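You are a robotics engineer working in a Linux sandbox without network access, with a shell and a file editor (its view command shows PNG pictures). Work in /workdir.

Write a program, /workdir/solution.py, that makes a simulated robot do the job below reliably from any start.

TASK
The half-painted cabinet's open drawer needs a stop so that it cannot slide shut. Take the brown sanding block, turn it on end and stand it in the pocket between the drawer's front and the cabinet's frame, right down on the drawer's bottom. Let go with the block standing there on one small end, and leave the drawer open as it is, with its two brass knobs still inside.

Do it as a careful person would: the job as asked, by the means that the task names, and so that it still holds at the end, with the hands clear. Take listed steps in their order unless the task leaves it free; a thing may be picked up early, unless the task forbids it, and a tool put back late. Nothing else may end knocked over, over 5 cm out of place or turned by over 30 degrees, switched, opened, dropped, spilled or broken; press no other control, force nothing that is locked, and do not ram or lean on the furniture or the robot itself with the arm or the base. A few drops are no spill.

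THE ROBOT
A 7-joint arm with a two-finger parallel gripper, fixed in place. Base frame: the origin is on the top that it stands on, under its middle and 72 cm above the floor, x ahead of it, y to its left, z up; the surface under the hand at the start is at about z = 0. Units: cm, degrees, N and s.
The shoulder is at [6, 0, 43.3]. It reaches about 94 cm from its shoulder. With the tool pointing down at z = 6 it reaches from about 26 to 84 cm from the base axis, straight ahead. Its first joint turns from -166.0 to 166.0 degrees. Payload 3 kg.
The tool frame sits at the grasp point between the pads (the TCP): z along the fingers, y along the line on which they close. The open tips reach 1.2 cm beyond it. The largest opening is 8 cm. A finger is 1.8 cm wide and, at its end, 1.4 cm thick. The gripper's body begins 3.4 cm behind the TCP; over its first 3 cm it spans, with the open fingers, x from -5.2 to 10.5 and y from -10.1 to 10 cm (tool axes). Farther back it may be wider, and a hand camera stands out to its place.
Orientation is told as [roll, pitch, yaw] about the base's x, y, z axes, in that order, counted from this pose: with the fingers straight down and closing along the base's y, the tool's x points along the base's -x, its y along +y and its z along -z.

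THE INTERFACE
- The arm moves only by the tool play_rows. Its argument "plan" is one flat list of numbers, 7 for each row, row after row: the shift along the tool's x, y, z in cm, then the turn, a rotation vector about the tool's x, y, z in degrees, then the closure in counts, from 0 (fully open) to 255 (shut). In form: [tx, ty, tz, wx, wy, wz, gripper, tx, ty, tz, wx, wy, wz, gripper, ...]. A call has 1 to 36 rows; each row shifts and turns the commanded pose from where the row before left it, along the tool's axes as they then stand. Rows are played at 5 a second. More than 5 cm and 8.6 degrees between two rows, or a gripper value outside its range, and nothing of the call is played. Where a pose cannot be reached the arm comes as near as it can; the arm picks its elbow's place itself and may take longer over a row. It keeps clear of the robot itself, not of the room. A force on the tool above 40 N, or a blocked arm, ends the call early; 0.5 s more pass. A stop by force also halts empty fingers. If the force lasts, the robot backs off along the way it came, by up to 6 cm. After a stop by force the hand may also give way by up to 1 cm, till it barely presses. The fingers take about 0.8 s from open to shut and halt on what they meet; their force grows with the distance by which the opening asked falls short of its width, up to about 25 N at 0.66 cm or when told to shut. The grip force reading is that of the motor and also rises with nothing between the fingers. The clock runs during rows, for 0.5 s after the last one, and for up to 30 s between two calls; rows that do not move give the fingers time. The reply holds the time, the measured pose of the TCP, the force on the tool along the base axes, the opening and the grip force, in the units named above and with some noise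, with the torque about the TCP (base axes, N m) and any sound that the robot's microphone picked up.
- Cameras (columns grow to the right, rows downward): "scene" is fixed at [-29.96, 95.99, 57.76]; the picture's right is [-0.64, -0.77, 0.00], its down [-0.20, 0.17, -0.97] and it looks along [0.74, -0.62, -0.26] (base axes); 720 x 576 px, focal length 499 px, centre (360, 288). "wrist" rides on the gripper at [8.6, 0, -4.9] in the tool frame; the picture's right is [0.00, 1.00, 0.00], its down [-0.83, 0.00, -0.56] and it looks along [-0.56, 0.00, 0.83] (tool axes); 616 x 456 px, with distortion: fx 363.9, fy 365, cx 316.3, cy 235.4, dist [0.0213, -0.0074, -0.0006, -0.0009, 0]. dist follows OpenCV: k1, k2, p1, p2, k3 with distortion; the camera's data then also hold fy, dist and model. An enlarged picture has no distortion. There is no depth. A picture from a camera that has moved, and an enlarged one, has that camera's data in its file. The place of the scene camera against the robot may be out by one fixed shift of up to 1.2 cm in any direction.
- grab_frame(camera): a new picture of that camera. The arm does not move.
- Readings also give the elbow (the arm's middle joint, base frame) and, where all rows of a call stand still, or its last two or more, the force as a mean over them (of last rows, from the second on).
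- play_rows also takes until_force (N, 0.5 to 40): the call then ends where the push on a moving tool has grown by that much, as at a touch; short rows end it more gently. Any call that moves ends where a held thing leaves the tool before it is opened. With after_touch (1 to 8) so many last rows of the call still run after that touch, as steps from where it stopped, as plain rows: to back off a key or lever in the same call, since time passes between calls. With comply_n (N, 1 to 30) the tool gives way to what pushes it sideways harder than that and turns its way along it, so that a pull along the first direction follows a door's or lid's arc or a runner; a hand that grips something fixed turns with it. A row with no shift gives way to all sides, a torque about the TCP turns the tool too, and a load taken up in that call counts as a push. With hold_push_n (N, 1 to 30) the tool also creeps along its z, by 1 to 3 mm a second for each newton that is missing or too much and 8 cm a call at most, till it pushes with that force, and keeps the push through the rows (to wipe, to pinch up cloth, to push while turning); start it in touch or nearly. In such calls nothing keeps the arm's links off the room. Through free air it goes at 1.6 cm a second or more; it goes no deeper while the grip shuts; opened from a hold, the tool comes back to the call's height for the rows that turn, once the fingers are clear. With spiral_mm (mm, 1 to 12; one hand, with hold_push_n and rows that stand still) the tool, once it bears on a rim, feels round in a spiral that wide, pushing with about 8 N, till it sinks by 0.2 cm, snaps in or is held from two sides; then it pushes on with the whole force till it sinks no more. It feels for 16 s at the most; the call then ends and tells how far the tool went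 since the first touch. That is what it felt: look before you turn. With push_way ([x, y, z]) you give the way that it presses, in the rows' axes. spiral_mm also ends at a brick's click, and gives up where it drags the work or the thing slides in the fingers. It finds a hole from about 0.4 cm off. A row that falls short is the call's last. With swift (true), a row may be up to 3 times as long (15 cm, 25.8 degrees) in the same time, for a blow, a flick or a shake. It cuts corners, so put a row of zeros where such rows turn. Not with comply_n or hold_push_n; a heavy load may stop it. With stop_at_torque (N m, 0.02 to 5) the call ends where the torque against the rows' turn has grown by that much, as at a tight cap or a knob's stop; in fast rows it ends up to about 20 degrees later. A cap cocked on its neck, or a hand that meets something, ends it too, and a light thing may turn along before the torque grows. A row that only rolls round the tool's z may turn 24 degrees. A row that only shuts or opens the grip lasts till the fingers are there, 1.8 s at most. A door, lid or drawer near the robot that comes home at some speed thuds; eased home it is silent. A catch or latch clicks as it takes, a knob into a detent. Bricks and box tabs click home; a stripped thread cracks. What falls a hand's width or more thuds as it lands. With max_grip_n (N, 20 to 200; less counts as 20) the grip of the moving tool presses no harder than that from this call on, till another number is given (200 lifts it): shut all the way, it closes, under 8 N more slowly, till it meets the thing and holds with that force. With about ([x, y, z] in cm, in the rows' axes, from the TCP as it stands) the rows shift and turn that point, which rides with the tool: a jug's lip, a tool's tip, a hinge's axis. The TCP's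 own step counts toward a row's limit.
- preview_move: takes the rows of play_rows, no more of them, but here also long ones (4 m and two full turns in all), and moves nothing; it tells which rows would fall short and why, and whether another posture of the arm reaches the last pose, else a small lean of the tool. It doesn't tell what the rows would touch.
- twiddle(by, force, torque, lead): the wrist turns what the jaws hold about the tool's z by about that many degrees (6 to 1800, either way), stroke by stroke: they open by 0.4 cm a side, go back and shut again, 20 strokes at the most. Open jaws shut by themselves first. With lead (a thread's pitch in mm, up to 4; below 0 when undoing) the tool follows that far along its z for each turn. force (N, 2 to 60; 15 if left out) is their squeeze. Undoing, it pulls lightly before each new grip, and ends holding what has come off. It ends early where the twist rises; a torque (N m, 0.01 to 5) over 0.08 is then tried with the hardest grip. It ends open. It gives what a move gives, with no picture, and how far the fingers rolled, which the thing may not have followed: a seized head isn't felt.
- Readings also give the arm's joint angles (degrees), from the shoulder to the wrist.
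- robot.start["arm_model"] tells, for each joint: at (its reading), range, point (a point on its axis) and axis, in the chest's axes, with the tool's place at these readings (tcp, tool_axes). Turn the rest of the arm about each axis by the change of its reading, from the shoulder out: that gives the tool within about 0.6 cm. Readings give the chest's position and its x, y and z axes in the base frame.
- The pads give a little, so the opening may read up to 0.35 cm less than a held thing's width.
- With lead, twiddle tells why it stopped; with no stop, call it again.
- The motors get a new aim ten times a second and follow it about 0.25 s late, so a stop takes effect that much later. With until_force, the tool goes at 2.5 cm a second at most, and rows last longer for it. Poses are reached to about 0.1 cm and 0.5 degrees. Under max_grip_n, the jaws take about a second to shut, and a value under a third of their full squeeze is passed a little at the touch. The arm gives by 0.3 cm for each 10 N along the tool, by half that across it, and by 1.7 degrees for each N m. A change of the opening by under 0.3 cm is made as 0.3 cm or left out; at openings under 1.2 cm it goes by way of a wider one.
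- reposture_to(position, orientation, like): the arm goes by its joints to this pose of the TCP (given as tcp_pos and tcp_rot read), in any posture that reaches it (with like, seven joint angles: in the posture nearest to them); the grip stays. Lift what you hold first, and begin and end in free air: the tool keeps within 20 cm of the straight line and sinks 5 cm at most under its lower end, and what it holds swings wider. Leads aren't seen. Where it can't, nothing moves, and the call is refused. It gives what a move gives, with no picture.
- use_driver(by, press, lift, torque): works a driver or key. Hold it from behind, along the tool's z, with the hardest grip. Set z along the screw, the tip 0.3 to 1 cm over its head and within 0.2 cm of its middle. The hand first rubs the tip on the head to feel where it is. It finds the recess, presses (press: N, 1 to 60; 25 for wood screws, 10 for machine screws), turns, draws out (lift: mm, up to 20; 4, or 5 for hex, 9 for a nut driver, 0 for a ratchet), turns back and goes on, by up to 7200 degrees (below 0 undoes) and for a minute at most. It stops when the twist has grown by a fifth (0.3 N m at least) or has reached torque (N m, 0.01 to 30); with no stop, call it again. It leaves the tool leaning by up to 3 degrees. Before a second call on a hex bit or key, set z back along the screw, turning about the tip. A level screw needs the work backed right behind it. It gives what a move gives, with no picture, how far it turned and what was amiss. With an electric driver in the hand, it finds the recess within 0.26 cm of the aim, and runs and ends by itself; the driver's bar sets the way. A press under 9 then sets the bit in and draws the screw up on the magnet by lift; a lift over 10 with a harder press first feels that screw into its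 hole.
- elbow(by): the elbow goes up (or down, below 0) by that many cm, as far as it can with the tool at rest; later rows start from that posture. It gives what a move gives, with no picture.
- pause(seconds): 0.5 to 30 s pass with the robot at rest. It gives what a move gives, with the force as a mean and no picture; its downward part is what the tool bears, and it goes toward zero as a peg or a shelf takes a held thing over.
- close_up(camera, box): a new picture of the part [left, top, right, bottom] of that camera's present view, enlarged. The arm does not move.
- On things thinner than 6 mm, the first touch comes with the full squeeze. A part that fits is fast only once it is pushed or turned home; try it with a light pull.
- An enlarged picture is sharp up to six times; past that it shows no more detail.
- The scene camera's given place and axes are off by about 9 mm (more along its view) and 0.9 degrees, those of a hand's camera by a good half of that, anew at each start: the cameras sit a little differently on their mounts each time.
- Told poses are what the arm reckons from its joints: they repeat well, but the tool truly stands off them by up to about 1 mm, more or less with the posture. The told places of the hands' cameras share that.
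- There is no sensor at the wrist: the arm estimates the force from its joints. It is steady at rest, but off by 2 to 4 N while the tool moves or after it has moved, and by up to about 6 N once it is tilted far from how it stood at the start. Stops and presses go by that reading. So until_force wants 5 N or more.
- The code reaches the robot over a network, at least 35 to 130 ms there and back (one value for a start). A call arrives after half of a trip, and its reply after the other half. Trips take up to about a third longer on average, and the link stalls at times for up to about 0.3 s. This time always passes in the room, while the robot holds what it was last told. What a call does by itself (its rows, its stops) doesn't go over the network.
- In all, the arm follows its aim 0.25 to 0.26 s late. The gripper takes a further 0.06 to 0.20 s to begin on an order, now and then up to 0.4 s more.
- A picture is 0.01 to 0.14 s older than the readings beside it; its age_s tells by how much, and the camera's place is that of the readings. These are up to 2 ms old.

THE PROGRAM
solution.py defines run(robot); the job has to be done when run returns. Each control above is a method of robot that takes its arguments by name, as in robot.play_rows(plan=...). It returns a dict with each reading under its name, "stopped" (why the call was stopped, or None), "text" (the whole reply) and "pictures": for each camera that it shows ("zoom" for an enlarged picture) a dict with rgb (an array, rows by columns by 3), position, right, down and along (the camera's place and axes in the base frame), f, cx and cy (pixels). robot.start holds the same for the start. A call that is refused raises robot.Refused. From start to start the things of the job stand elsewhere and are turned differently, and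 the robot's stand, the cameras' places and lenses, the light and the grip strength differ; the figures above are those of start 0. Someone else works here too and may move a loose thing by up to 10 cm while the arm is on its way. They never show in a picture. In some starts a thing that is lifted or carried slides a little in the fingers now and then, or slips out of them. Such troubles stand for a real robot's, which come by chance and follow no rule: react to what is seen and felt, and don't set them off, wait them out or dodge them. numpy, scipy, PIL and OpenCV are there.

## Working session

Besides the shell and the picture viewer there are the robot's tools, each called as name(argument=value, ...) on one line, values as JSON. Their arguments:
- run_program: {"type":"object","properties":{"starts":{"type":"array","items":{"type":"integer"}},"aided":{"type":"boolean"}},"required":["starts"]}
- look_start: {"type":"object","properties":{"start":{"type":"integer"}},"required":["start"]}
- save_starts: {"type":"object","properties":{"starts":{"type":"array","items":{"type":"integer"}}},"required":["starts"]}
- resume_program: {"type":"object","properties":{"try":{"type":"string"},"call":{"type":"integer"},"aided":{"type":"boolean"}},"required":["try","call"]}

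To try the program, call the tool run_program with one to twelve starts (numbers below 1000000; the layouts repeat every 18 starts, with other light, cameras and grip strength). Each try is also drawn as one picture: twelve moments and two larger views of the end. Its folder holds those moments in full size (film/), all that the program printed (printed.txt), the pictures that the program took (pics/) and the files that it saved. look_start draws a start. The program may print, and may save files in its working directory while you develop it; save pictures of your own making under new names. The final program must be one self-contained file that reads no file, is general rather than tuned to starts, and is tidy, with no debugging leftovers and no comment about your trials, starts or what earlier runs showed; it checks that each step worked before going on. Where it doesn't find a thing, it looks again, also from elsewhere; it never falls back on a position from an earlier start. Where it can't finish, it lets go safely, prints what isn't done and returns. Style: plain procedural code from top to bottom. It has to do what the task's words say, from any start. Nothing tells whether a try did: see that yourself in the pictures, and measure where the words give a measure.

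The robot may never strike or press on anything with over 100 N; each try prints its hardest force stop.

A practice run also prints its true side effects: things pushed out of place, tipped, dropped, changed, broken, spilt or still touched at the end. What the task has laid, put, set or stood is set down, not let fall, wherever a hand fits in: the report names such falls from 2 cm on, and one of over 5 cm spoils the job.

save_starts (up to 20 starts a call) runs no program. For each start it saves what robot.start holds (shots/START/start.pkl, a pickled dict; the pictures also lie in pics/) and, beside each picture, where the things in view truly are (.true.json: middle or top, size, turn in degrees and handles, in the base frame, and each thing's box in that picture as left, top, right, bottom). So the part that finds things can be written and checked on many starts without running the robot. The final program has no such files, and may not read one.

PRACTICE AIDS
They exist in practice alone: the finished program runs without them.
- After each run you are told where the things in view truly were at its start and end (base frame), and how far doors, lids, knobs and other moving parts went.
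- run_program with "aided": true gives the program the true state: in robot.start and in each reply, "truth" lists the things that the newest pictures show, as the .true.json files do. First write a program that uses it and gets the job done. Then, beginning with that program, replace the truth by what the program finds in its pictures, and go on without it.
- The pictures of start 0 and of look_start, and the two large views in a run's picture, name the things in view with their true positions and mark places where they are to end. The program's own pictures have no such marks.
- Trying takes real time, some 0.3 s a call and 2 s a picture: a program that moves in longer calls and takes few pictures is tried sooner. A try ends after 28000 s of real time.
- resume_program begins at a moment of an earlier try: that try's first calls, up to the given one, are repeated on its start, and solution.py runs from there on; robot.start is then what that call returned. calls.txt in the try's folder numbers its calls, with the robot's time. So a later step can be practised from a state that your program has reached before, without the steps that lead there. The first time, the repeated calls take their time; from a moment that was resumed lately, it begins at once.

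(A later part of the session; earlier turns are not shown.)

```bash
cd /workdir; sed -n 1060,1490p solution.py
```

```text
            patches.append((overlap * min(grain, 0.035), resting(*place)[:3, 3]))
    around = apply(cabinet, [(x, y, 0) for x in (-40, -18, 8) for y in (-55, -28, 0, 28, 55) if x < 0 or y])
    around = sorted((place for place in around if 20 < np.linalg.norm(place) < 95),
                    key=lambda place: np.linalg.norm(place[:2] - world["tool"][:2, 3]))
    return [place for _, place in sorted(patches, key=lambda patch: -patch[0])] + around


def find_block(robot, world):
    """Find the block with the wrist camera."""
    for place in likely_places(robot, world):
        try:
            view, = go_look(robot, world, place, (48, 38, 62), ANY_BEARING, "a view of the bench")
        except NoWay:
            continue
        if sight_block(world, view):
            world.setdefault("first_seen", world["block"][:3, 3])
            return
    raise Trouble("the block is nowhere to be seen on the bench")


def survey(robot, world):
    """See the block from a new side, which also tells the camera's mount, and map what stands round it."""
    block, bearings = world["block"], ANY_BEARING
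    if not mount_known(world):
        first = heading(world["spots"][-1]["sights"][0][0]["told"][:3, 0]) - 90
        bearings = {first + swing: 150 / abs(wrapped(swing)) for swing in range(60, 301, 20)}
    views = go_look(robot, world, block[:3, 3], (55, 46), bearings, "a view of the block",
                    ((0, -3.5, 0), (0, 3.5, 0), (-6, 0, 0)))
    for view in views:
        if not sight_block(world, corrected(world, view)):
            raise Trouble("the block is no longer in sight")
    if not mount_known(world) or difference(block, world["block"])[0] > 4:
        raise Trouble("the block has been moved")
    measure_drawer(world)
    map_bench(world, views)
    world["surveyed"] = world["block"][:2, 3]


def grips(block, kinds=None):
    """The ways to take the block, as (cost, kind, the tool's pose, the block's pose in the tool)."""
    face, *_, roll, pitch = place_of(block)
    seat = pose(block[:3, 3], turn("xy", (roll, pitch)))
    ways = []
    for kind, flip in itertools.product((GRIPS_LYING if face else GRIPS_STANDING)[:kinds], (0, 180)):
        cost, slant, roll, inset = kind
        turned = np.linalg.inv(seat) @ block @ pose(rotation=turn("xyz"[face], flip))
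        if face:
            point = apply(turned, (inset - BLOCK[0] / 2, 0, 0)) + UP * (BLOCK[face] / 2 - 1.1)
            rotation = turn("z", heading(turned[:3, 0])) @ turn("y", -slant) @ DOWN @ turn("z", roll)
        else:
            turned = turned @ pose(rotation=turn("z", 180 * (block[2, 0] > 0)))
            point = apply(turned, (inset - BLOCK[0] / 2, 0, 0))
            rotation = turn("z", heading(turned[:3, 2]) + roll) @ turn("y", -slant) @ DOWN
        tool = pose(point, rotation)
        ways.append((cost, kind, seat @ tool, np.linalg.inv(tool) @ turned))
    return ways


def placed(held, foot, yaw, on_end):
    """The held block's pose as it stands or lies at this foot, with the fingers closing across the heading `yaw`."""
    across = np.round(held[1, :3])
    own = np.array([(1, 0, 0), across, np.cross((1, 0, 0), across)])
    rotation = turn("z", yaw) @ turn("y", 90 if on_end else 180 * (own[2] @ held[2, :3] > 0)) @ own
    return pose(foot + UP * (np.abs(rotation[2]) @ BLOCK) / 2, rotation)


def drawer_plans(world, held):
    """Poses for the held block in the pocket, clear of the knobs, and the ranked tracks down to them."""
    middle = (DRAWER_FRONT - world["drawer_out"]) / 2
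    stands, costs = [], []
    for y, swing in itertools.product(range(-8, 9, 2), (0, -12, 12, -24, 24)):
        stand = world["cabinet"] @ placed(held, (middle, y, DRAWER_BOTTOM), swing, on_end=True)
        gap = knob_gap(world, stand)
        if gap > 1:
            stands.append(stand)
            costs.append((y / 2.5) ** 2 + (swing / 12) ** 2 + max(3.5 - gap, 0) ** 2)
    if not stands or lean((stands[0] @ np.linalg.inv(held))[:3, 2]) > 36:
        return [], []
    tracks = [[raised(stand, height) @ np.linalg.inv(held) for height in (OVER_DRAWER, 5, 0)] for stand in stands]
    return stands, rank_tracks(world, tracks, costs, 1, 2.5, at_work=True)


def knob_gap(world, stand):
    knobs = apply(world["cabinet"], np.reshape([(x, y, stand[2, 3]) for x, y in world["knobs"]], (-1, 3)))
    return block_distance(stand, knobs).min(initial=20) - KNOB_RADIUS


def bench_plans(world, held, home, on_end):
    """Poses for the held block on free bench near its home, and the tracks down to them, ranked with the next grip."""
    feet = np.array([home + (x, y, 0) for x in range(-15, 16, 3) for y in range(-15, 16, 3)])
    room = np.minimum(clutter_distance(world, feet), cabinet_distance(world, feet))
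    chosen = [home]
    for foot in feet[np.argsort(-room)[:(room > 3).sum()]]:
        if min(np.linalg.norm(foot - other) for other in chosen) > 5:
            chosen.append(foot)
    places, tracks, costs = [], [], []
    for foot, yaw in itertools.product(chosen[:8], range(0, 360, 20)):
        place = placed(held, foot, yaw, on_end)
        under = cells(apply(place, 1.1 * BLOCK_GRID))
        if world["heights"][under].max() < 0.7 and cabinet_distance(world, apply(place, 1.1 * BLOCK_GRID)).min() > 1:
            places.append(place)
            tracks.append([raised(place, height) @ np.linalg.inv(held) for height in (OVER_BENCH, 0)])
            costs.append(np.linalg.norm(foot - home) / 8 + 10 * (1 - world["bare"][under].mean()))
    ranked = rank_tracks(world, tracks, costs, 0.8, 4, at_work=True)
    again = [(index, tool) for index in {entry[1] for entry in ranked} for _, _, tool, _ in grips(places[index], 1)]
    onward = np.full(len(places), 30.0)
    for cost, number, _ in rank_tracks(world, [[tool] for _, tool in again], [0] * len(again), 0.8, 4, at_work=True):
        onward[again[number][0]] = min(onward[again[number][0]], cost)
    ranked = [(cost + onward[index], index, postures) for cost, index, postures in ranked]
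    return places, sorted(ranked, key=lambda entry: entry[0])


def next_plan(world, held, home):
    """The best place for a block held like this, as (cost, whether it is the pocket, poses, ranked tracks)."""
    places, ranked = drawer_plans(world, held)
    if ranked:
        return ranked[0][0], True, places, ranked
    best = np.inf, False, [], []
    flatness = np.degrees(np.arccos(np.clip(held[2, 0], -1, 1)))
    for on_end, detour in ((True, 20 + max(flatness - 55, 0) / 4), (False, 30)):
        if best[0] > detour + 3:
            places, ranked = bench_plans(world, held, home, on_end)
            if ranked and ranked[0][0] + detour < best[0]:
                best = ranked[0][0] + detour, False, places, ranked
    return best


def rank_grips(world, ways, need):
    """The tracks down to the grips, ranked together with the best place to which each lets the block be taken."""
    tracks = [[raised(tool, height) for height in (OVER_BENCH, 3, 0)] for _, _, tool, _ in ways]
    # The camera, which is on the tool's x side, follows a standing block best by its cork side.
    costs = [cost + 6 * (kind in GRIPS_STANDING and tool[:2, 0] @ world["cork_side"] < 0)
             for cost, kind, tool, _ in ways]
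    onward, ranked = {}, []
    for cost, index, postures in rank_tracks(world, tracks, costs, need, 2.5, at_work=True):
        _, kind, _, held = ways[index]
        if kind not in onward:
            onward[kind] = next_plan(world, held, world["block"][:3, 3] * (1, 1, 0))[0]
        if np.isfinite(onward[kind]):
            ranked.append((cost + onward[kind], index, postures))
    return sorted(ranked, key=lambda entry: entry[0])


def sight_again(world, view):
    """Look for the loose block where it was last known to be, on the bench or in the drawer; gives whether it shows."""
    if on_bench(world["block"]):
        return sight_block(world, view)
    world["block"] = follow_block(view, world["marks"], world["block"], world["block"][:3, 3] - UP * BLOCK[0] / 2)
    return world["block"] is not None


def drag_plans(world):
    """Tracks on which the shut fingertips press on the block and draw it toward open bench, and their ranking."""
    block = world["block"]
    face = place_of(block)[0]
    top = block[:3, 3] + block[:3, face] * np.sign(block[2, face]) * BLOCK[face] / 2
    sole = apply(block, BLOCK_GRID) * (1, 1, 0) + 3 * UP

    def room(shift):
        return min(clutter_distance(world, sole + shift).min(), cabinet_distance(world, sole + shift).min())

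    length = 7 if tilt(block) < 2 else 3.5  # What lies under a tilted block may come along.
    shifts = [turn("z", way) @ (length, 0, 0) for way in range(0, 360, 20)]
    shifts = [shift for shift in shifts if min(room(shift / 2), room(shift)) > min(room(0) - 0.3, 1.5)]
    shifts.sort(key=lambda shift: np.linalg.norm(top + shift - 0.95 * world["first_seen"]))
    offsets = (0, -4, 4) if face else (0,)
    hands = itertools.product(range(0, 360, 30), (10, 30, 48), (0, 35, -35, 180, 145, 215))
    tracks, costs = [], []
    for (rank, shift), along, (way, slant, roll) in itertools.product(enumerate(shifts[:2]), offsets, hands):
        rotation = turn("z", way) @ turn("y", -slant) @ DOWN @ turn("z", roll)
        tool = pose(top + along * block[:3, 0] - 0.8 * rotation[:, 2] + 0.7 * UP, rotation)
        tracks.append([raised(tool, OVER_BENCH), tool, pose(shift) @ tool, raised(pose(shift) @ tool, OVER_BENCH)])
        costs.append(2 * rank + slant / 10 + abs(along) / 2 - along * block[:3, 0] @ shift / 20)
    return tracks, rank_tracks(world, tracks, costs, 0, 2.5, at_work=True)


def drag_block(robot, world):
    """Draw the block out of a place where the hand cannot get round it."""
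    planned = world["block"]
    tracks, ranked = drag_plans(world)
    index, _ = go_to_best(robot, world, ranked, "the block")
    _, press, end, _ = tracks[index]
    shift = end @ np.linalg.inv(press)
    if not sight_block(world, look(robot, world)) or differ(planned, world["block"], 1, 12):
        raise Trouble("the block is not where it was")
    world.update(spots=[], mount_fixed=True)
    set_grip(robot, world, SHUT)
    touched = glide(robot, world, raised(press, -1.5), 0.25, until_force=6)
    if touched and world["tool"][2, 3] < press[2, 3] + 1.5:
        glide(robot, world, shift @ world["tool"], 0.4, hold_push_n=5, push_way=(-world["tool"][2, :3]).tolist())
        world["block"] = shift @ planned
    rise(robot, world, OVER_BENCH)
    set_grip(robot, world, OPEN)
    if not sight_block(world, look(robot, world)) or difference(planned, world["block"])[0] < 1.5:
        raise Trouble("the block did not follow the fingertips")


def take_block(robot, world, ways, ranked):
    """Come down over the block, shut the fingers on it and lift it."""
    planned = world["block"]
    if not on_bench(planned):  # There the block is known only from the side that the camera has seen.
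        ranked = [entry for entry in ranked if ways[entry[1]][2][:3, 0] @ world["tool"][:3, 0] > 0.5]
    index, _ = go_to_best(robot, world, ranked, "the block")
    for height in (OVER_BENCH - 3, 0):
        view = look(robot, world)
        if not sight_again(world, view) or differ(planned, world["block"], 0.8, 5):
            raise Trouble("the block is not where it was")
        _, _, tool, held = grips(world["block"])[index]
        if glide(robot, world, raised(tool, height), 0.5, until_force=9):
            raise Trouble("the fingers met something on the way down to the block")
    world.update(spots=[], mount_fixed=True)
    set_grip(robot, world, SHUT)
    if abs(world["opening"] + 0.15 - BLOCK @ np.abs(held[1, :3])) > 0.5:
        raise Trouble("the fingers did not close on the block's sides")
    marks = face_marks(corrected(world, view), tool @ held, -0.3)
    view = look(robot, world)
    block = follow_block(view, marks, tool @ held, tool[:3, 3])
    if block is None or differ(block, tool @ held, 1.2, 10):
        raise Trouble("the block does not sit in the fingers as it should")
    held = np.linalg.inv(world["tool"]) @ tool @ held
    held[1, 3] = 0
    world.update(held=held, marks=face_marks(view, world["tool"] @ held, -0.3), block=None, width=world["opening"])
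    if on_bench(planned):
        world["home"] = planned[:3, 3] * (1, 1, 0)
    world["below"] = world["tool"] @ held
    rise(robot, world, OVER_BENCH if on_bench(planned) else OVER_DRAWER)


def slipped(world):
    return world["held"] is not None and world["opening"] < world["width"] - 0.8


def check_hold(robot, world):
    """See how the block now sits in the fingers; gives the view."""
    view = look(robot, world)
    if slipped(world):
        raise Trouble("the block has slipped out of the fingers")
    block = follow_block(view, world["marks"], world["tool"] @ world["held"], world["tool"][:3, 3])
    if block is None:
        raise Trouble("the block does not show clearly in the fingers")
    world["held"] = np.linalg.inv(world["tool"]) @ block
    return view


def lower_onto(robot, world, stand):
    """Lower the held block to the pose `stand`, watching it in the fingers, till it is felt and seen to be down."""
    for _ in range(10):
        block = world["tool"] @ world["held"]
        height = block[2, 3] - stand[2, 3]
        tool = stand @ np.linalg.inv(world["held"])
        if room_along(world, [raised(tool, height), raised(tool, height / 2), tool]) < 0.3:
            raise Trouble("the block has shifted in the fingers, which leaves the hand no room")
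        touched = False
        if differ(block, raised(stand, height), 0.6, 2):
            stopped = glide(robot, world, raised(tool, max(height, 1.5)), 0.5)
        elif height > 2:
            stopped = glide(robot, world, raised(tool, max(height - 6, 1.2)), 0.5, until_force=9)
        else:
            stopped, touched = None, bool(glide(robot, world, raised(tool, -1.2), 0.1, until_force=5))
        if stopped:
            raise Trouble(f"the block was stopped on its way down ({stopped})")
        check_hold(robot, world)
        block = world["tool"] @ world["held"]
        if touched and abs(block[2, 3] - stand[2, 3]) < 0.8 and tilt(block) < 3:
            return
    raise Trouble("the block does not come to stand")


def let_go(robot, world):
    """Open the fingers and lift the hand off the block."""
    world.update(block=world["tool"] @ world["held"], held=None)
    set_grip(robot, world, OPEN)
    rise(robot, world, OVER_BENCH)


def set_on_bench(robot, world):
    """Set the held block down on the bench below it, where it can be taken in a better grip."""
    lower_onto(robot, world, world["below"])
    let_go(robot, world)
    view, block = look(robot, world), world["block"]
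    seen = match_block(view, world["marks"], block)
    world.update(block=resting(*place_of(block)[:4]), surveyed=block[:2, 3],
                 cork_side=(view["pose"] - block)[:2, 3] * (1 if shows_cork(view, block) else -1))
    if (seen is None or differ(seen, block, 1, 10)) and not sight_block(world, view):
        raise Trouble("the block does not show where it was set down")


def stand_in_drawer(robot, world, view):
    """From over the pocket, stand the block on the drawer's bottom and see that it stays so."""
    stand, knobs = world["below"], find_knobs(world, view)
    world["knobs"] = knobs if len(knobs) > 1 else knobs + world["knobs"]
    if knob_gap(world, stand) < 0.8:
        raise Trouble("a knob lies where the block was to stand")
    lower_onto(robot, world, stand)
    let_go(robot, world)
    if not sight_again(world, look(robot, world)) or differ(world["block"], stand, 1.5, 8):
        raise Trouble("the block did not stay standing in the pocket")


def next_step(robot, world):
    """Find and take the block unless it is held, and set it at its next place; gives whether that is the pocket."""
    if world["drawer_view"] is None:
        find_cabinet(robot, world)
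    fresh = world["held"] is None
    if fresh:
        if world["block"] is None:
            find_block(robot, world)
        if on_bench(world["block"]) and np.linalg.norm(world["block"][:2, 3] - world["surveyed"]) > 3:
            survey(robot, world)
        ways = grips(world["block"])
        ranked = rank_grips(world, ways, 0.3) or rank_grips(world, ways, -0.7)
        if not ranked and on_bench(world["block"]):
            drag_block(robot, world)
            return False
        take_block(robot, world, ways, ranked)
    check_hold(robot, world)
    by_the_tips = block_distance(world["held"], (0, 0, 0)) > -0.5
    if fresh and by_the_tips and on_bench(world["below"]) and tilt(world["below"]) < 2:
        print("The block has slid toward the fingertips: it is set down and taken again.")
        set_on_bench(robot, world)
        return False
    _, to_pocket, places, ranked = next_plan(world, world["held"], world["home"])
    index, _ = go_to_best(robot, world, ranked, "the pocket" if to_pocket else "a free spot of the bench")
    world["below"] = places[index]
    view = check_hold(robot, world)
    if to_pocket:
        stand_in_drawer(robot, world, view)
    else:
        set_on_bench(robot, world)
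    return to_pocket


def put_back(robot, world):
    """Set the held block down by touch alone: on free bench if there is a way to it, else on what is under it."""
    plans = (bench_plans(world, world["held"], world["home"], on_end)[1] for on_end in (False, True))
    try:
        go_to_best(robot, world, [entry for ranked in plans for entry in ranked], "a free spot of the bench")
    except (NoWay, robot.Refused):
        pass
    for _ in range(12):
        drop = min(world["tool"][2, 3] - 1.5, 8)
        if drop < 0.3 or glide(robot, world, raised(world["tool"], -drop), 0.25, until_force=6):
            break
    world["below"] = world["tool"] @ world["held"]
    let_go(robot, world)


def recover(robot, world, keep_hold):
    """After a trouble: free the hand, bring it up into open air and look where the block now is."""
    note(world, robot.pause(seconds=1))
    if slipped(world):
        world.update(held=None, block=world["below"])
    if world["held"] is not None and not keep_hold:
        put_back(robot, world)
    if world["held"] is None and world["grip"] != OPEN:
        set_grip(robot, world, OPEN)
    for _ in range(5):
        room = clearance(world, world["posture"][None], world["held"])[0]
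        if room > 2.5 or room_along(world, [raised(world["tool"], 3)]) < min(room, 0.3):
            break
        glide(robot, world, raised(world["tool"], 3), 0.5, until_force=12)
    if world["block"] is not None:
        sight_again(world, look(robot, world))


def last_look(robot, world):
    """Draw the hand back to where it sees the whole drawer, and tell how things stand."""
    opened = world["drawer_out"]
    try:
        rise(robot, world, 4)
        view_drawer(robot, world)
    except (Trouble, robot.Refused) as trouble:
        print(f"The block stands in the pocket, but the drawer and its knobs are not checked: {trouble}.")
        return
    if world["drawer_out"] < opened - 1.5 or len(world["knobs"]) < 2:
        print(f"The block stands in the pocket, but the drawer is out by {world['drawer_out']:.1f} cm "
              f"({opened:.1f} cm before) and shows {len(world['knobs'])} of its two knobs.")
    else:
        print("Done: the block stands in the pocket, and the drawer is open with both knobs in it.")


def run(robot):
    start = robot.start
    arm = {name: np.array(values, float) for name, values in start["arm_model"].items()}
    world = {
        "arm": {**arm, "chest": np.array(start["chest position"], float)}, "grip": OPEN,
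        "mount": np.zeros(6), "mount_fixed": False,  # how the wrist camera sits off its told pose
        "cabinet": None, "drawer_view": None, "drawer_out": DRAWER_TRAVEL,
        "block": None, "held": None,  # the block's pose: in the base frame while loose, in the tool's while held
        "spots": [],  # the places where the block has been seen, each with its sights
        "cork_side": np.zeros(2),
        "surveyed": np.inf, "vessels": [], "bare": np.zeros(cell_places().shape[:2], bool),
        "shunned": [], "chance": np.random.default_rng(0),
    }
    note(world, start)
    world["aim"] = world["posture"]
    world["casts"] = {camera: colour_cast(start["pictures"][camera]) for camera in ("scene", "wrist")}
    first_view = make_view(start["pictures"]["wrist"], world["casts"]["wrist"])
    world["camera"] = np.linalg.inv(world["tool"]) @ first_view["pose"]
    set_heights(world, np.full(world["bare"].shape, UNSEEN_HEIGHT))
    setbacks, reason = 0, "no grip has led to the pocket"
    for _ in range(MOST_STEPS):
        try:
            if setbacks:
                recover(robot, world, keep_hold=setbacks % 3 > 0)
            if next_step(robot, world):
                last_look(robot, world)
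                return
            setbacks = 0
        except (Trouble, robot.Refused) as trouble:
            if slipped(world):
                setbacks, reason = 1, "the block has slipped out of the fingers"
            else:
                setbacks, reason = setbacks + 1, str(trouble)
                world["shunned"].append(world["aim"])
            print(f"Setback: {reason}.")
            if isinstance(trouble, NoWay):
                world["surveyed"] = np.inf
            if setbacks == MOST_SETBACKS:
                break
    for _ in range(3):
        try:
            recover(robot, world, keep_hold=False)
            break
        except (Trouble, robot.Refused) as trouble:
            print(f"Setback in letting go: {trouble}.")
    print(f"Not done: the block has not been stood in the drawer's pocket; {reason}.")
```

run_program(starts=[1013,1014,1015,1016,1017,1018,1019,1020,1021,1022,1023,1024])

```text
start 1013: the program ran to its end; ended at 244 s after 141 calls; force stops 0; side effects: none; picture: runs/029_start1013/film.png
truly, at the start (base frame, cm): sanding block middle [53.7, 4.7, 1.5], turned 121.0 degrees; brass drop pull middle [67.8, -16.9, 44.4], turned to 0.0 degrees (shut 0.0, open 150.0)
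truly, at the end (base frame, cm): sanding block middle [75.3, -9.6, 47.9], turned -135.0 degrees; spare brass knob middle [66.5, -2.8, 43.7], turned -45.0 degrees; wet paint brush middle [89.7, -12.5, 53.7], turned 136.0 degrees; cabinet drawer middle [74.5, -9.9, 45.1], slid to 13.0 (shut 0.0, open 13.0); brass drop pull middle [67.8, -16.9, 44.4], turned to 0.0 degrees (shut 0.0, open 150.0); spare brass knob middle [81.3, -17.6, 43.7], turned -45.0 degrees
truly, parts that move: brass drop pull turns from 0 (shut) to 150 (open) degrees: 0 at the start, 0 to 0 on the way, 0 at the end; cabinet drawer slides from 0 (shut) to 130 (open) mm: 130 at the start, 130 to 130 on the way, 130 at the end; mirror door turns from 0 (shut) to 120 (open) degrees: 0 at the start, 0 to 0 on the way, 0 at the end; desk fan vanes turns from 0 (shut) to 180 (open) degrees: 0 at the start, 0 to 0 on the way, 0 at the end; water mister trigger turns from 0 (shut) to 20 (open) degrees: -0 at the start, -0 to -0 on the way, -0 at the end; desk fan speed dial turns from 0 (shut) to 120 (open) degrees: 0 at the start, 0 to 0 on the way, 0 at the end
Setback: the block is not where it was.
Done: the block stands in the pocket, and the drawer is open with both knobs in it.

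start 1014: the program ran to its end; ended at 211 s after 141 calls; force stops 0; side effects: none; picture: runs/029_start1014/film.png
truly, at the start (base frame, cm): sanding block middle [66.6, 9.8, 1.5], turned -175.0 degrees; brass drop pull middle [43.2, -7.7, 44.4], turned to 0.0 degrees (shut 0.0, open 150.0); cabinet drawer middle [50.1, -14.4, 45.1], slid to 13.0 (shut 0.0, open 13.0); wet paint brush middle [47.6, -29.6, 53.7], turned 46.0 degrees
truly, at the end (base frame, cm): sanding block middle [50.9, -15.1, 47.9], turned -45.0 degrees; drawer top [50.7, -15.0, 42.4], turned -135.0 degrees; wet paint brush middle [47.6, -29.6, 53.7], turned 46.0 degrees; cabinet drawer middle [50.1, -14.4, 45.1], slid to 13.0 (shut 0.0, open 13.0); brass drop pull middle [43.2, -7.7, 44.4], turned to -0.0 degrees (shut 0.0, open 150.0); spare brass knob middle [42.4, -21.2, 43.7], turned -135.0 degrees; spare brass knob middle [57.3, -6.4, 43.7], turned -135.0 degrees
truly, parts that move: brass drop pull turns from 0 (shut) to 150 (open) degrees: 0 at the start, 0 to 0 on the way, -0 at the end; cabinet drawer slides from 0 (shut) to 130 (open) mm: 130 at the start, 130 to 130 on the way, 130 at the end; mirror door turns from 0 (shut) to 120 (open) degrees: 0 at the start, 0 to 0 on the way, 0 at the end; desk fan vanes turns from 0 (shut) to 180 (open) degrees: 0 at the start, 0 to 0 on the way, 0 at the end; desk fan speed dial turns from 0 (shut) to 120 (open) degrees: 0 at the start, 0 to 0 on the way, 0 at the end
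Setback: the block is not where it was.
Done: the block stands in the pocket, and the drawer is open with both knobs in it.

start 1015: the program ran to its end; ended at 232 s after 162 calls; force stops 0; side effects: none; picture: runs/029_start1015/film.png
truly, at the start (base frame, cm): sanding block middle [74.7, 14.2, 1.5], turned 9.0 degrees; brass drop pull middle [46.7, -4.1, 44.4], turned to 0.0 degrees (shut 0.0, open 150.0); cabinet drawer middle [53.7, -10.9, 45.1], slid to 13.0 (shut 0.0, open 13.0)
truly, at the end (base frame, cm): sanding block middle [54.5, -11.7, 47.9], turned 135.0 degrees; drawer top [54.3, -11.5, 42.4], turned -135.0 degrees; wet paint brush middle [51.1, -26.1, 53.7], turned 46.0 degrees; cabinet drawer middle [53.7, -10.9, 45.1], slid to 13.0 (shut 0.0, open 13.0); brass drop pull middle [46.7, -4.1, 44.4], turned to -0.0 degrees (shut 0.0, open 150.0); spare brass knob middle [46.0, -17.7, 43.7], turned -135.0 degrees; spare brass knob middle [60.8, -2.8, 43.7], turned -135.0 degrees
truly, parts that move: brass drop pull turns from 0 (shut) to 150 (open) degrees: 0 at the start, 0 to 0 on the way, -0 at the end; cabinet drawer slides from 0 (shut) to 130 (open) mm: 130 at the start, 130 to 130 on the way, 130 at the end; mirror door turns from 0 (shut) to 120 (open) degrees: 0 at the start, 0 to 0 on the way, 0 at the end; desk fan speed dial turns from 0 (shut) to 120 (open) degrees: 0 at the start, 0 to 0 on the way, 0 at the end; desk fan vanes turns from 0 (shut) to 180 (open) degrees: 0 at the start, 0 to 0 on the way, 0 at the end
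Setback: the block has slipped out of the fingers.
Setback: the block has slipped out of the fingers.
The block has slid toward the fingertips: it is set down and taken again.
Done: the block stands in the pocket, and the drawer is open with both knobs in it.

start 1016: the program ran to its end; ended at 136 s after 91 calls; force stops 0; side effects: none; picture: runs/029_start1016/film.png
truly, at the start (base frame, cm): sanding block middle [68.8, 7.6, 1.5], turned 10.0 degrees; brass drop pull middle [43.2, -7.7, 44.4], turned to 0.0 degrees (shut 0.0, open 150.0); spare brass knob middle [42.4, -21.2, 43.7], turned -135.0 degrees; cabinet drawer middle [50.1, -14.4, 45.1], slid to 13.0 (shut 0.0, open 13.0); wet paint brush middle [47.6, -29.6, 53.7], turned 46.0 degrees
truly, at the end (base frame, cm): sanding block middle [50.9, -15.3, 47.9], turned 135.0 degrees; drawer top [50.7, -15.0, 42.4], turned -135.0 degrees; wet paint brush middle [47.6, -29.6, 53.7], turned 46.0 degrees; cabinet drawer middle [50.1, -14.4, 45.1], slid to 13.0 (shut 0.0, open 13.0); brass drop pull middle [43.2, -7.7, 44.4], turned to -0.0 degrees (shut 0.0, open 150.0); spare brass knob middle [42.4, -21.2, 43.7], turned -135.0 degrees; spare brass knob middle [57.3, -6.4, 43.7], turned -135.0 degrees
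truly, parts that move: brass drop pull turns from 0 (shut) to 150 (open) degrees: 0 at the start, 0 to 0 on the way, -0 at the end; cabinet drawer slides from 0 (shut) to 130 (open) mm: 130 at the start, 130 to 130 on the way, 130 at the end; mirror door turns from 0 (shut) to 120 (open) degrees: 0 at the start, 0 to 0 on the way, 0 at the end; desk fan vanes turns from 0 (shut) to 180 (open) degrees: 0 at the start, 0 to 0 on the way, 0 at the end; desk fan speed dial turns from 0 (shut) to 120 (open) degrees: 0 at the start, 0 to 0 on the way, 0 at the end
Done: the block stands in the pocket, and the drawer is open with both knobs in it.

start 1017: the program ran to its end; ended at 179 s after 108 calls; force stops 0; side effects: none; picture: runs/029_start1017/film.png
truly, at the start (base frame, cm): sanding block middle [40.8, -34.5, 1.5], turned -39.0 degrees; brass drop pull middle [36.0, -59.9, 44.4], turned to 0.0 degrees (shut 0.0, open 150.0)
truly, at the end (base frame, cm): sanding block middle [46.5, -57.7, 47.9], turned -180.0 degrees; drawer top [46.5, -59.8, 42.4], turned -90.0 degrees; spare brass knob middle [45.0, -49.0, 43.7], turned -90.0 degrees; cabinet drawer middle [45.6, -59.8, 45.1], slid to 13.0 (shut 0.0, open 13.0); brass drop pull middle [36.0, -59.9, 44.4], turned to 0.0 degrees (shut 0.0, open 150.0); wet paint brush middle [54.6, -72.3, 53.7], turned 91.0 degrees; spare brass knob middle [45.0, -70.0, 43.7], turned -90.0 degrees
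truly, parts that move: brass drop pull turns from 0 (shut) to 150 (open) degrees: 0 at the start, 0 to 0 on the way, 0 at the end; cabinet drawer slides from 0 (shut) to 130 (open) mm: 130 at the start, 130 to 130 on the way, 130 at the end; desk fan vanes turns from 0 (shut) to 180 (open) degrees: 0 at the start, 0 to 0 on the way, 0 at the end; mirror door turns from 0 (shut) to 120 (open) degrees: 0 at the start, 0 to 0 on the way, 0 at the end; water mister trigger turns from 0 (shut) to 20 (open) degrees: -0 at the start, -0 to -0 on the way, -0 at the end; desk fan speed dial turns from 0 (shut) to 120 (open) degrees: 0 at the start, 0 to 0 on the way, 0 at the end
Setback: the block is not where it was.
Done: the block stands in the pocket, and the drawer is open with both knobs in it.

start 1018: the program ran to its end; ended at 178 s after 112 calls; force stops 0; side effects: none; picture: runs/029_start1018/film.png
truly, at the start (base frame, cm): sanding block middle [35.7, 55.2, 1.5], turned -156.0 degrees; brass drop pull middle [36.0, 25.1, 44.4], turned to 0.0 degrees (shut 0.0, open 150.0); cabinet drawer middle [45.7, 25.2, 45.1], slid to 13.0 (shut 0.0, open 13.0)
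truly, at the end (base frame, cm): sanding block middle [46.5, 25.2, 47.9], turned -180.0 degrees; wet paint brush middle [54.6, 12.7, 53.7], turned 91.0 degrees; cabinet drawer middle [45.7, 25.2, 45.1], slid to 13.0 (shut 0.0, open 13.0); brass drop pull middle [36.0, 25.1, 44.4], turned to 0.0 degrees (shut 0.0, open 150.0); spare brass knob middle [45.0, 15.0, 43.7], turned -90.0 degrees; spare brass knob middle [45.0, 36.0, 43.7], turned -90.0 degrees
truly, parts that move: brass drop pull turns from 0 (shut) to 150 (open) degrees: 0 at the start, 0 to 0 on the way, 0 at the end; cabinet drawer slides from 0 (shut) to 130 (open) mm: 130 at the start, 130 to 130 on the way, 130 at the end; mirror door turns from 0 (shut) to 120 (open) degrees: 0 at the start, 0 to 0 on the way, 0 at the end; desk fan speed dial turns from 0 (shut) to 120 (open) degrees: 0 at the start, 0 to 0 on the way, 0 at the end
Setback: the block is not where it was.
Done: the block stands in the pocket, and the drawer is open with both knobs in it.

start 1019: the program ran to its end; ended at 179 s after 116 calls; force stops 0; side effects: none; picture: runs/029_start1019/film.png
truly, at the start (base frame, cm): sanding block middle [36.4, 62.3, 1.5], turned -94.0 degrees; drawer top [46.5, 30.2, 42.4], turned -90.0 degrees; brass drop pull middle [36.0, 30.1, 44.4], turned to 0.0 degrees (shut 0.0, open 150.0); cabinet drawer middle [45.7, 30.2, 45.1], slid to 13.0 (shut 0.0, open 13.0); wet paint brush middle [54.6, 17.7, 53.7], turned 91.0 degrees; spare brass knob middle [45.0, 41.0, 43.7], turned -90.0 degrees; spare brass knob middle [45.0, 20.0, 43.7], turned -90.0 degrees
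truly, at the end (base frame, cm): sanding block middle [47.0, 30.2, 47.9], turned 0.0 degrees; drawer top [46.5, 30.2, 42.4], turned -90.0 degrees; wet paint brush middle [54.6, 17.7, 53.7], turned 91.0 degrees; cabinet drawer middle [45.7, 30.2, 45.1], slid to 13.0 (shut 0.0, open 13.0); brass drop pull middle [36.0, 30.1, 44.4], turned to -0.0 degrees (shut 0.0, open 150.0); spare brass knob middle [45.0, 20.0, 43.7], turned -90.0 degrees; spare brass knob middle [45.0, 41.0, 43.7], turned -90.0 degrees
truly, parts that move: brass drop pull turns from 0 (shut) to 150 (open) degrees: 0 at the start, 0 to 0 on the way, -0 at the end; cabinet drawer slides from 0 (shut) to 130 (open) mm: 130 at the start, 130 to 130 on the way, 130 at the end; mirror door turns from 0 (shut) to 120 (open) degrees: 0 at the start, 0 to 0 on the way, 0 at the end; water mister trigger turns from 0 (shut) to 20 (open) degrees: -0 at the start, -0 to -0 on the way, -0 at the end
Done: the block stands in the pocket, and the drawer is open with both knobs in it.

start 1020: the program ran to its end; ended at 182 s after 117 calls; force stops 0; side effects: none; picture: runs/029_start1020/film.png
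truly, at the start (base frame, cm): sanding block middle [73.5, 15.0, 1.5], turned -103.0 degrees; brass drop pull middle [46.7, -4.1, 44.4], turned to 0.0 degrees (shut 0.0, open 150.0)
truly, at the end (base frame, cm): sanding block middle [54.4, -11.7, 47.9], turned -45.0 degrees; drawer top [54.3, -11.5, 42.4], turned -135.0 degrees; wet paint brush middle [51.1, -26.1, 53.7], turned 46.0 degrees; cabinet drawer middle [53.7, -10.9, 45.1], slid to 13.0 (shut 0.0, open 13.0); brass drop pull middle [46.7, -4.1, 44.4], turned to -0.0 degrees (shut 0.0, open 150.0); spare brass knob middle [46.0, -17.7, 43.7], turned -135.0 degrees; spare brass knob middle [60.8, -2.8, 43.7], turned -135.0 degrees
truly, parts that move: brass drop pull turns from 0 (shut) to 150 (open) degrees: 0 at the start, 0 to 0 on the way, -0 at the end; cabinet drawer slides from 0 (shut) to 130 (open) mm: 130 at the start, 130 to 130 on the way, 130 at the end; mirror door turns from 0 (shut) to 120 (open) degrees: 0 at the start, 0 to 0 on the way, 0 at the end; desk fan speed dial turns from 0 (shut) to 120 (open) degrees: 0 at the start, 0 to 0 on the way, 0 at the end
Done: the block stands in the pocket, and the drawer is open with both knobs in it.

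start 1021: the program ran to its end; ended at 149 s after 92 calls; force stops 0; side effects: none; picture: runs/029_start1021/film.png
truly, at the start (base frame, cm): sanding block middle [42.5, -9.4, 1.5], turned 64.0 degrees; brass drop pull middle [36.0, -39.9, 44.4], turned to 0.0 degrees (shut 0.0, open 150.0); cabinet drawer middle [45.7, -39.8, 45.1], slid to 13.0 (shut 0.0, open 13.0); spare brass knob middle [45.0, -50.0, 43.7], turned -90.0 degrees; wet paint brush middle [54.6, -52.3, 53.7], turned 91.0 degrees; spare brass knob middle [45.0, -29.0, 43.7], turned -90.0 degrees
truly, at the end (base frame, cm): sanding block middle [46.4, -40.0, 47.9], turned -180.0 degrees; spare brass knob middle [45.0, -29.0, 43.7], turned -90.0 degrees; wet paint brush middle [54.6, -52.3, 53.7], turned 91.0 degrees; cabinet drawer middle [45.7, -39.8, 45.1], slid to 13.0 (shut 0.0, open 13.0); brass drop pull middle [36.0, -39.9, 44.4], turned to -0.0 degrees (shut 0.0, open 150.0); spare brass knob middle [45.0, -50.0, 43.7], turned -90.0 degrees
truly, parts that move: brass drop pull turns from 0 (shut) to 150 (open) degrees: 0 at the start, 0 to 0 on the way, -0 at the end; cabinet drawer slides from 0 (shut) to 130 (open) mm: 130 at the start, 130 to 130 on the way, 130 at the end; mirror door turns from 0 (shut) to 120 (open) degrees: 0 at the start, 0 to 0 on the way, 0 at the end; desk fan vanes turns from 0 (shut) to 180 (open) degrees: 0 at the start, 0 to 0 on the way, 0 at the end; desk fan speed dial turns from 0 (shut) to 120 (open) degrees: 0 at the start, 0 to 0 on the way, 0 at the end; water mister trigger turns from 0 (shut) to 20 (open) degrees: -0 at the start, -0 to -0 on the way, -0 at the end
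Done: the block stands in the pocket, and the drawer is open with both knobs in it.

start 1022: the program ran to its end; ended at 177 s after 120 calls; force stops 0; side effects: none; picture: runs/029_start1022/film.png
truly, at the start (base frame, cm): sanding block middle [42.4, 59.8, 1.5], turned 44.0 degrees; wet paint brush middle [54.6, 17.7, 53.7], turned 91.0 degrees; spare brass knob middle [45.0, 20.0, 43.7], turned -90.0 degrees; cabinet drawer middle [45.7, 30.2, 45.1], slid to 13.0 (shut 0.0, open 13.0); brass drop pull middle [36.0, 30.1, 44.4], turned to 0.0 degrees (shut 0.0, open 150.0)
truly, at the end (base frame, cm): sanding block middle [46.7, 30.0, 47.9], turned 0.0 degrees; drawer top [46.5, 30.2, 42.4], turned -90.0 degrees; wet paint brush middle [54.6, 17.7, 53.7], turned 91.0 degrees; cabinet drawer middle [45.7, 30.2, 45.1], slid to 13.0 (shut 0.0, open 13.0); brass drop pull middle [36.0, 30.1, 44.4], turned to 0.0 degrees (shut 0.0, open 150.0); spare brass knob middle [45.0, 20.0, 43.7], turned -90.0 degrees; spare brass knob middle [45.0, 41.0, 43.7], turned -90.0 degrees
truly, parts that move: cabinet drawer slides from 0 (shut) to 130 (open) mm: 130 at the start, 130 to 130 on the way, 130 at the end; brass drop pull turns from 0 (shut) to 150 (open) degrees: 0 at the start, 0 to 0 on the way, 0 at the end; mirror door turns from 0 (shut) to 120 (open) degrees: 0 at the start, 0 to 0 on the way, 0 at the end; desk fan speed dial turns from 0 (shut) to 120 (open) degrees: 0 at the start, 0 to 0 on the way, 0 at the end; desk fan vanes turns from 0 (shut) to 180 (open) degrees: 0 at the start, 0 to 0 on the way, 0 at the end
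Done: the block stands in the pocket, and the drawer is open with both knobs in it.

start 1023: the program ran to its end; ended at 200 s after 132 calls; force stops 0; side effects: none; picture: runs/029_start1023/film.png
truly, at the start (base frame, cm): sanding block middle [39.0, 61.3, 1.5], turned -89.0 degrees; drawer top [46.5, 30.2, 42.4], turned -90.0 degrees; wet paint brush middle [54.6, 17.7, 53.7], turned 91.0 degrees; cabinet drawer middle [45.7, 30.2, 45.1], slid to 13.0 (shut 0.0, open 13.0); spare brass knob middle [45.0, 20.0, 43.7], turned -90.0 degrees; brass drop pull middle [36.0, 30.1, 44.4], turned to 0.0 degrees (shut 0.0, open 150.0); spare brass knob middle [45.0, 41.0, 43.7], turned -90.0 degrees; mirrored cabinet middle [61.5, 30.2, 34.1], turned -90.0 degrees
truly, at the end (base frame, cm): sanding block middle [46.7, 30.3, 47.9], turned -180.0 degrees; drawer top [46.5, 30.2, 42.4], turned -90.0 degrees; wet paint brush middle [54.6, 17.7, 53.7], turned 91.0 degrees; cabinet drawer middle [45.7, 30.2, 45.1], slid to 13.0 (shut 0.0, open 13.0); brass drop pull middle [36.0, 30.1, 44.4], turned to -0.0 degrees (shut 0.0, open 150.0); spare brass knob middle [45.0, 20.0, 43.7], turned -90.0 degrees; spare brass knob middle [45.0, 41.0, 43.7], turned -90.0 degrees
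truly, parts that move: cabinet drawer slides from 0 (shut) to 130 (open) mm: 130 at the start, 130 to 130 on the way, 130 at the end; brass drop pull turns from 0 (shut) to 150 (open) degrees: 0 at the start, 0 to 0 on the way, -0 at the end; mirror door turns from 0 (shut) to 120 (open) degrees: 0 at the start, 0 to 0 on the way, 0 at the end; desk fan speed dial turns from 0 (shut) to 120 (open) degrees: 0 at the start, 0 to 0 on the way, 0 at the end; desk fan vanes turns from 0 (shut) to 180 (open) degrees: 0 at the start, 0 to 0 on the way, 0 at the end
Setback: the block has slipped out of the fingers.
Done: the block stands in the pocket, and the drawer is open with both knobs in it.

start 1024: the program ran to its end; ended at 133 s after 89 calls; force stops 0; side effects: none; picture: runs/029_start1024/film.png
truly, at the start (base frame, cm): sanding block middle [56.2, -43.2, 1.5], turned -122.0 degrees; drawer top [30.2, -46.5, 42.4], turned 180.0 degrees; wet paint brush middle [17.7, -54.6, 53.7], turned 1.0 degrees; spare brass knob middle [20.0, -45.0, 43.7], turned 180.0 degrees; brass drop pull middle [30.1, -36.0, 44.4], turned to 0.0 degrees (shut 0.0, open 150.0); cabinet drawer middle [30.2, -45.7, 45.1], slid to 13.0 (shut 0.0, open 13.0); spare brass knob middle [41.0, -45.0, 43.7], turned 180.0 degrees
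truly, at the end (base frame, cm): sanding block middle [30.3, -46.8, 47.9], turned -90.0 degrees; drawer top [30.2, -46.5, 42.4], turned 180.0 degrees; wet paint brush middle [17.7, -54.6, 53.7], turned 1.0 degrees; cabinet drawer middle [30.2, -45.7, 45.1], slid to 13.0 (shut 0.0, open 13.0); brass drop pull middle [30.1, -36.0, 44.4], turned to -0.0 degrees (shut 0.0, open 150.0); spare brass knob middle [20.0, -45.0, 43.7], turned 180.0 degrees; spare brass knob middle [41.0, -45.0, 43.7], turned 180.0 degrees
truly, parts that move: brass drop pull turns from 0 (shut) to 150 (open) degrees: 0 at the start, 0 to 0 on the way, -0 at the end; cabinet drawer slides from 0 (shut) to 130 (open) mm: 130 at the start, 130 to 130 on the way, 130 at the end; mirror door turns from 0 (shut) to 120 (open) degrees: 0 at the start, 0 to 0 on the way, 0 at the end; water mister trigger turns from 0 (shut) to 20 (open) degrees: -0 at the start, -0 to -0 on the way, -0 at the end; desk fan vanes turns from 0 (shut) to 180 (open) degrees: 0 at the start, 0 to 0 on the way, 0 at the end; desk fan speed dial turns from 0 (shut) to 120 (open) degrees: 0 at the start, 0 to 0 on the way, 0 at the end
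Done: the block stands in the pocket, and the drawer is open with both knobs in it.
```

View /workdir/runs/029_start1015/film.png

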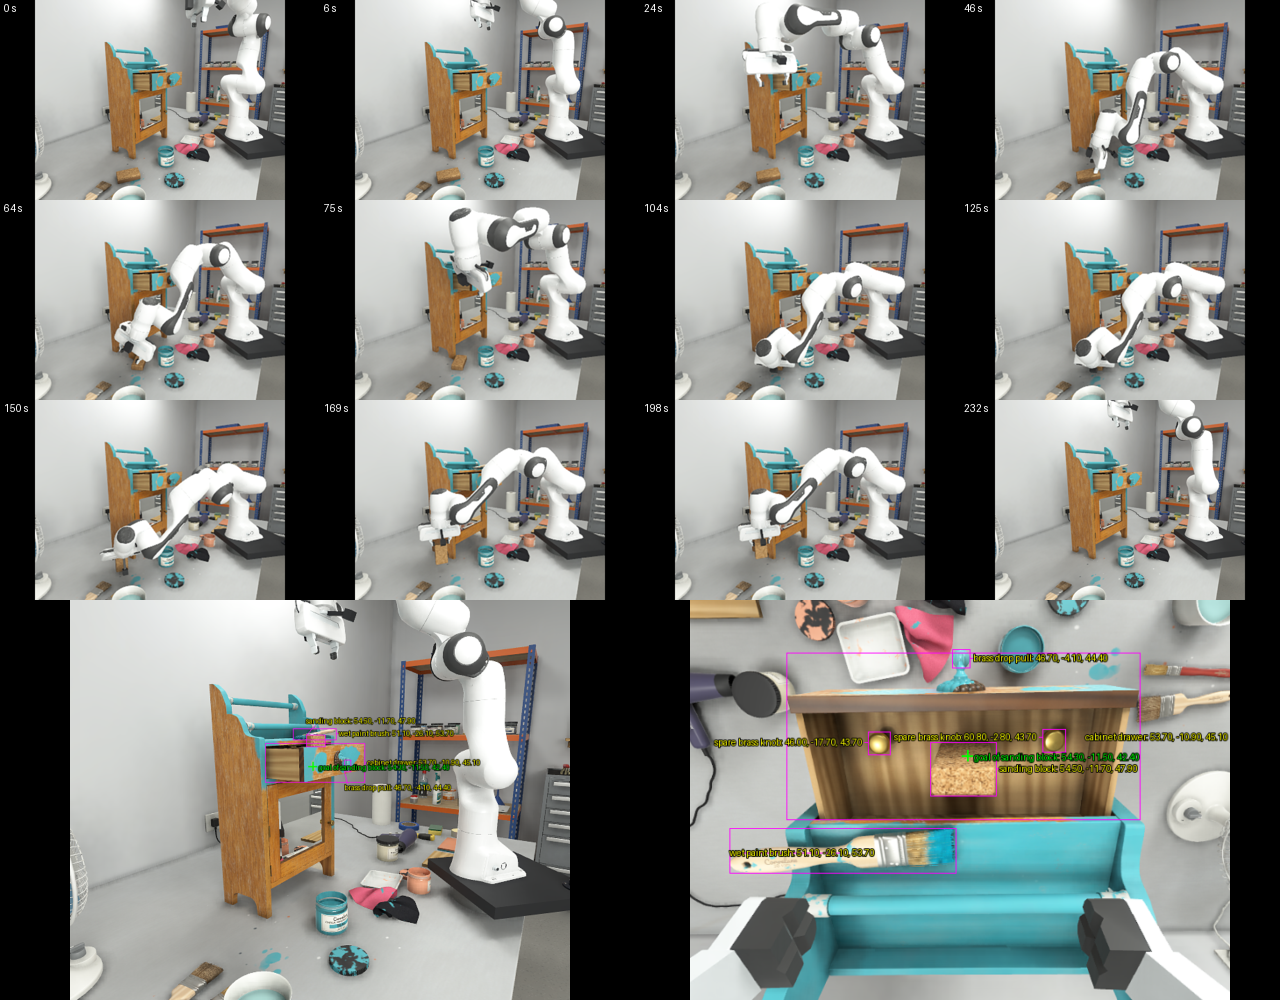

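View /workdir/runs/029_start1023/film.png

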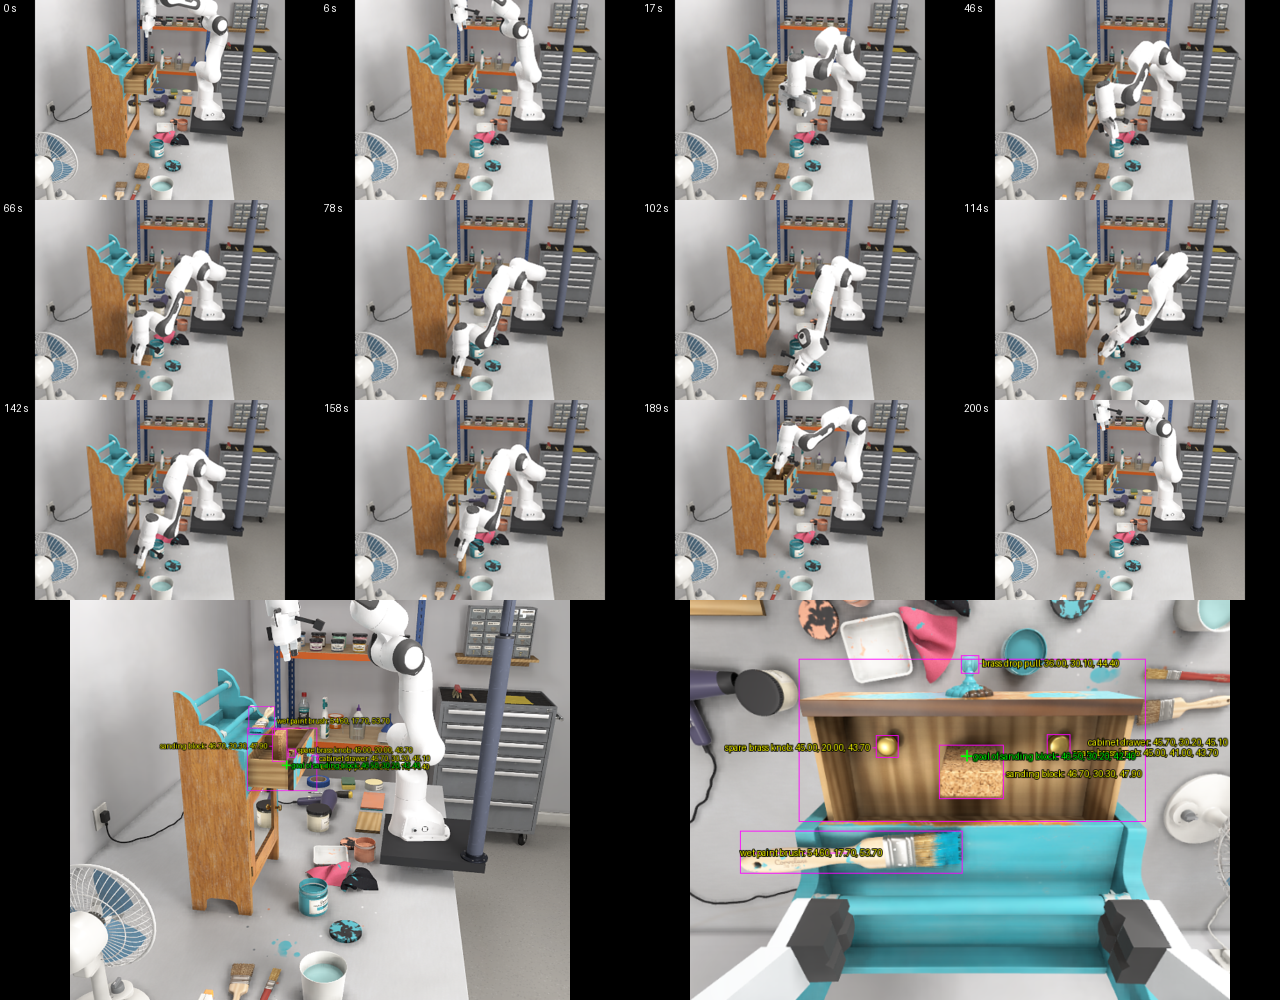

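```bash
cd /workdir/runs/029_start1015; ls; ls film pics | head -80; cat printed.txt; sed -n 1,200p calls.txt | cut -c1-110 | head -120
```

```text
calls.txt
film
film.png
pics
printed.txt
solution.py
film:
00_0s.png
01_6s.png
02_24s.png
03_46s.png
04_64s.png
05_75s.png
06_104s.png
07_125s.png
08_150s.png
09_169s.png
10_198s.png
11_232s.png

pics:
000_scene.json
000_scene.png
000_wrist.json
000_wrist.png
001_scene.json
001_scene.png
006_wrist.json
006_wrist.png
007_scene.json
007_scene.png
008_zoom.json
008_zoom.png
013_wrist.json
013_wrist.png
018_wrist.json
018_wrist.png
021_wrist.json
021_wrist.png
025_wrist.json
025_wrist.png
030_wrist.json
030_wrist.png
034_wrist.json
034_wrist.png
039_wrist.json
039_wrist.png
042_wrist.json
042_wrist.png
050_wrist.json
050_wrist.png
051_scene.json
051_scene.png
052_zoom.json
052_zoom.png
053_zoom.json
053_zoom.png
054_zoom.json
054_zoom.png
059_wrist.json
059_wrist.png
062_wrist.json
062_wrist.png
066_wrist.json
066_wrist.png
069_wrist.json
069_wrist.png
074_wrist.json
074_wrist.png
078_wrist.json
078_wrist.png
083_wrist.json
083_wrist.png
089_wrist.json
089_wrist.png
093_wrist.json
093_wrist.png
096_wrist.json
096_wrist.png
101_wrist.json
101_wrist.png
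104_wrist.json
104_wrist.png
109_wrist.json
109_wrist.png
113_wrist.json
Setback: the block has slipped out of the fingers.
Setback: the block has slipped out of the fingers.
The block has slid toward the fingertips: it is set down and taken again.
Done: the block stands in the pocket, and the drawer is open with both knobs in it.
1 0.3 s grab_frame
2 3.1 s reposture_to
3 4.6 s reposture_to
4 5.7 s pause
5 5.8 s grab_frame
6 6.4 s grab_frame
7 6.9 s close_up
8 9.9 s reposture_to
9 11.3 s reposture_to
10 12.4 s pause
11 12.5 s grab_frame
12 16.2 s reposture_to
13 18.4 s reposture_to
14 19.5 s pause
15 19.6 s grab_frame
16 21.3 s reposture_to
17 22.4 s pause
18 22.5 s grab_frame
19 24.0 s reposture_to
20 25.1 s pause
21 25.2 s grab_frame
22 40.4 s reposture_to
23 42.5 s reposture_to
24 43.6 s pause
25 43.7 s grab_frame
26 46.3 s play_rows
27 47.4 s pause
28 47.5 s grab_frame
29 50.3 s play_rows
30 51.9 s play_rows
31 53.1 s pause
32 53.1 s grab_frame
33 55.0 s play_rows
34 56.1 s pause
35 56.2 s grab_frame
36 58.4 s reposture_to
37 59.1 s reposture_to
38 60.6 s pause
39 62.4 s play_rows
40 63.5 s pause
41 63.6 s grab_frame
42 64.0 s grab_frame
43 65.2 s close_up
44 65.4 s close_up
45 65.6 s close_up
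46 68.3 s reposture_to
47 70.1 s reposture_to
48 71.2 s pause
49 71.2 s grab_frame
50 73.3 s reposture_to
51 74.4 s pause
52 74.5 s grab_frame
53 75.5 s reposture_to
54 76.6 s pause
55 76.7 s grab_frame
56 78.0 s reposture_to
57 79.2 s pause
58 79.2 s grab_frame
59 93.3 s reposture_to
60 94.8 s reposture_to
61 95.9 s pause
62 96.0 s grab_frame
63 98.4 s play_rows
64 99.5 s pause
65 99.5 s grab_frame
66 102.4 s play_rows
67 104.3 s play_rows
68 105.4 s pause
69 105.5 s grab_frame
70 107.2 s play_rows
71 108.8 s pause
72 110.8 s play_rows
73 111.9 s pause
74 112.0 s grab_frame
75 117.2 s reposture_to
76 118.3 s pause
77 118.3 s grab_frame
78 120.8 s play_rows
79 121.9 s pause
80 122.0 s grab_frame
81 124.7 s play_rows
82 126.1 s play_rows
83 127.2 s pause
84 127.3 s grab_frame
85 129.4 s play_rows
86 130.5 s pause
87 130.6 s grab_frame
88 133.6 s reposture_to
89 136.2 s reposture_to
90 137.3 s pause
91 137.4 s grab_frame
92 140.8 s play_rows
93 141.9 s pause
94 142.0 s grab_frame
95 146.8 s play_rows
96 147.9 s pause
97 148.0 s grab_frame
98 149.7 s play_rows
99 151.4 s play_rows
100 152.5 s pause
101 152.6 s grab_frame
102 154.6 s reposture_to
103 155.8 s reposture_to
104 156.9 s pause
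105 157.0 s grab_frame
106 159.4 s play_rows
107 160.5 s pause
108 160.6 s grab_frame
109 163.7 s play_rows
110 165.3 s play_rows
111 166.5 s pause
112 166.6 s grab_frame
113 168.7 s play_rows
114 169.8 s pause
115 169.8 s grab_frame
116 172.4 s play_rows
117 173.5 s pause
118 173.6 s grab_frame
119 177.2 s play_rows
120 178.2 s pause
```

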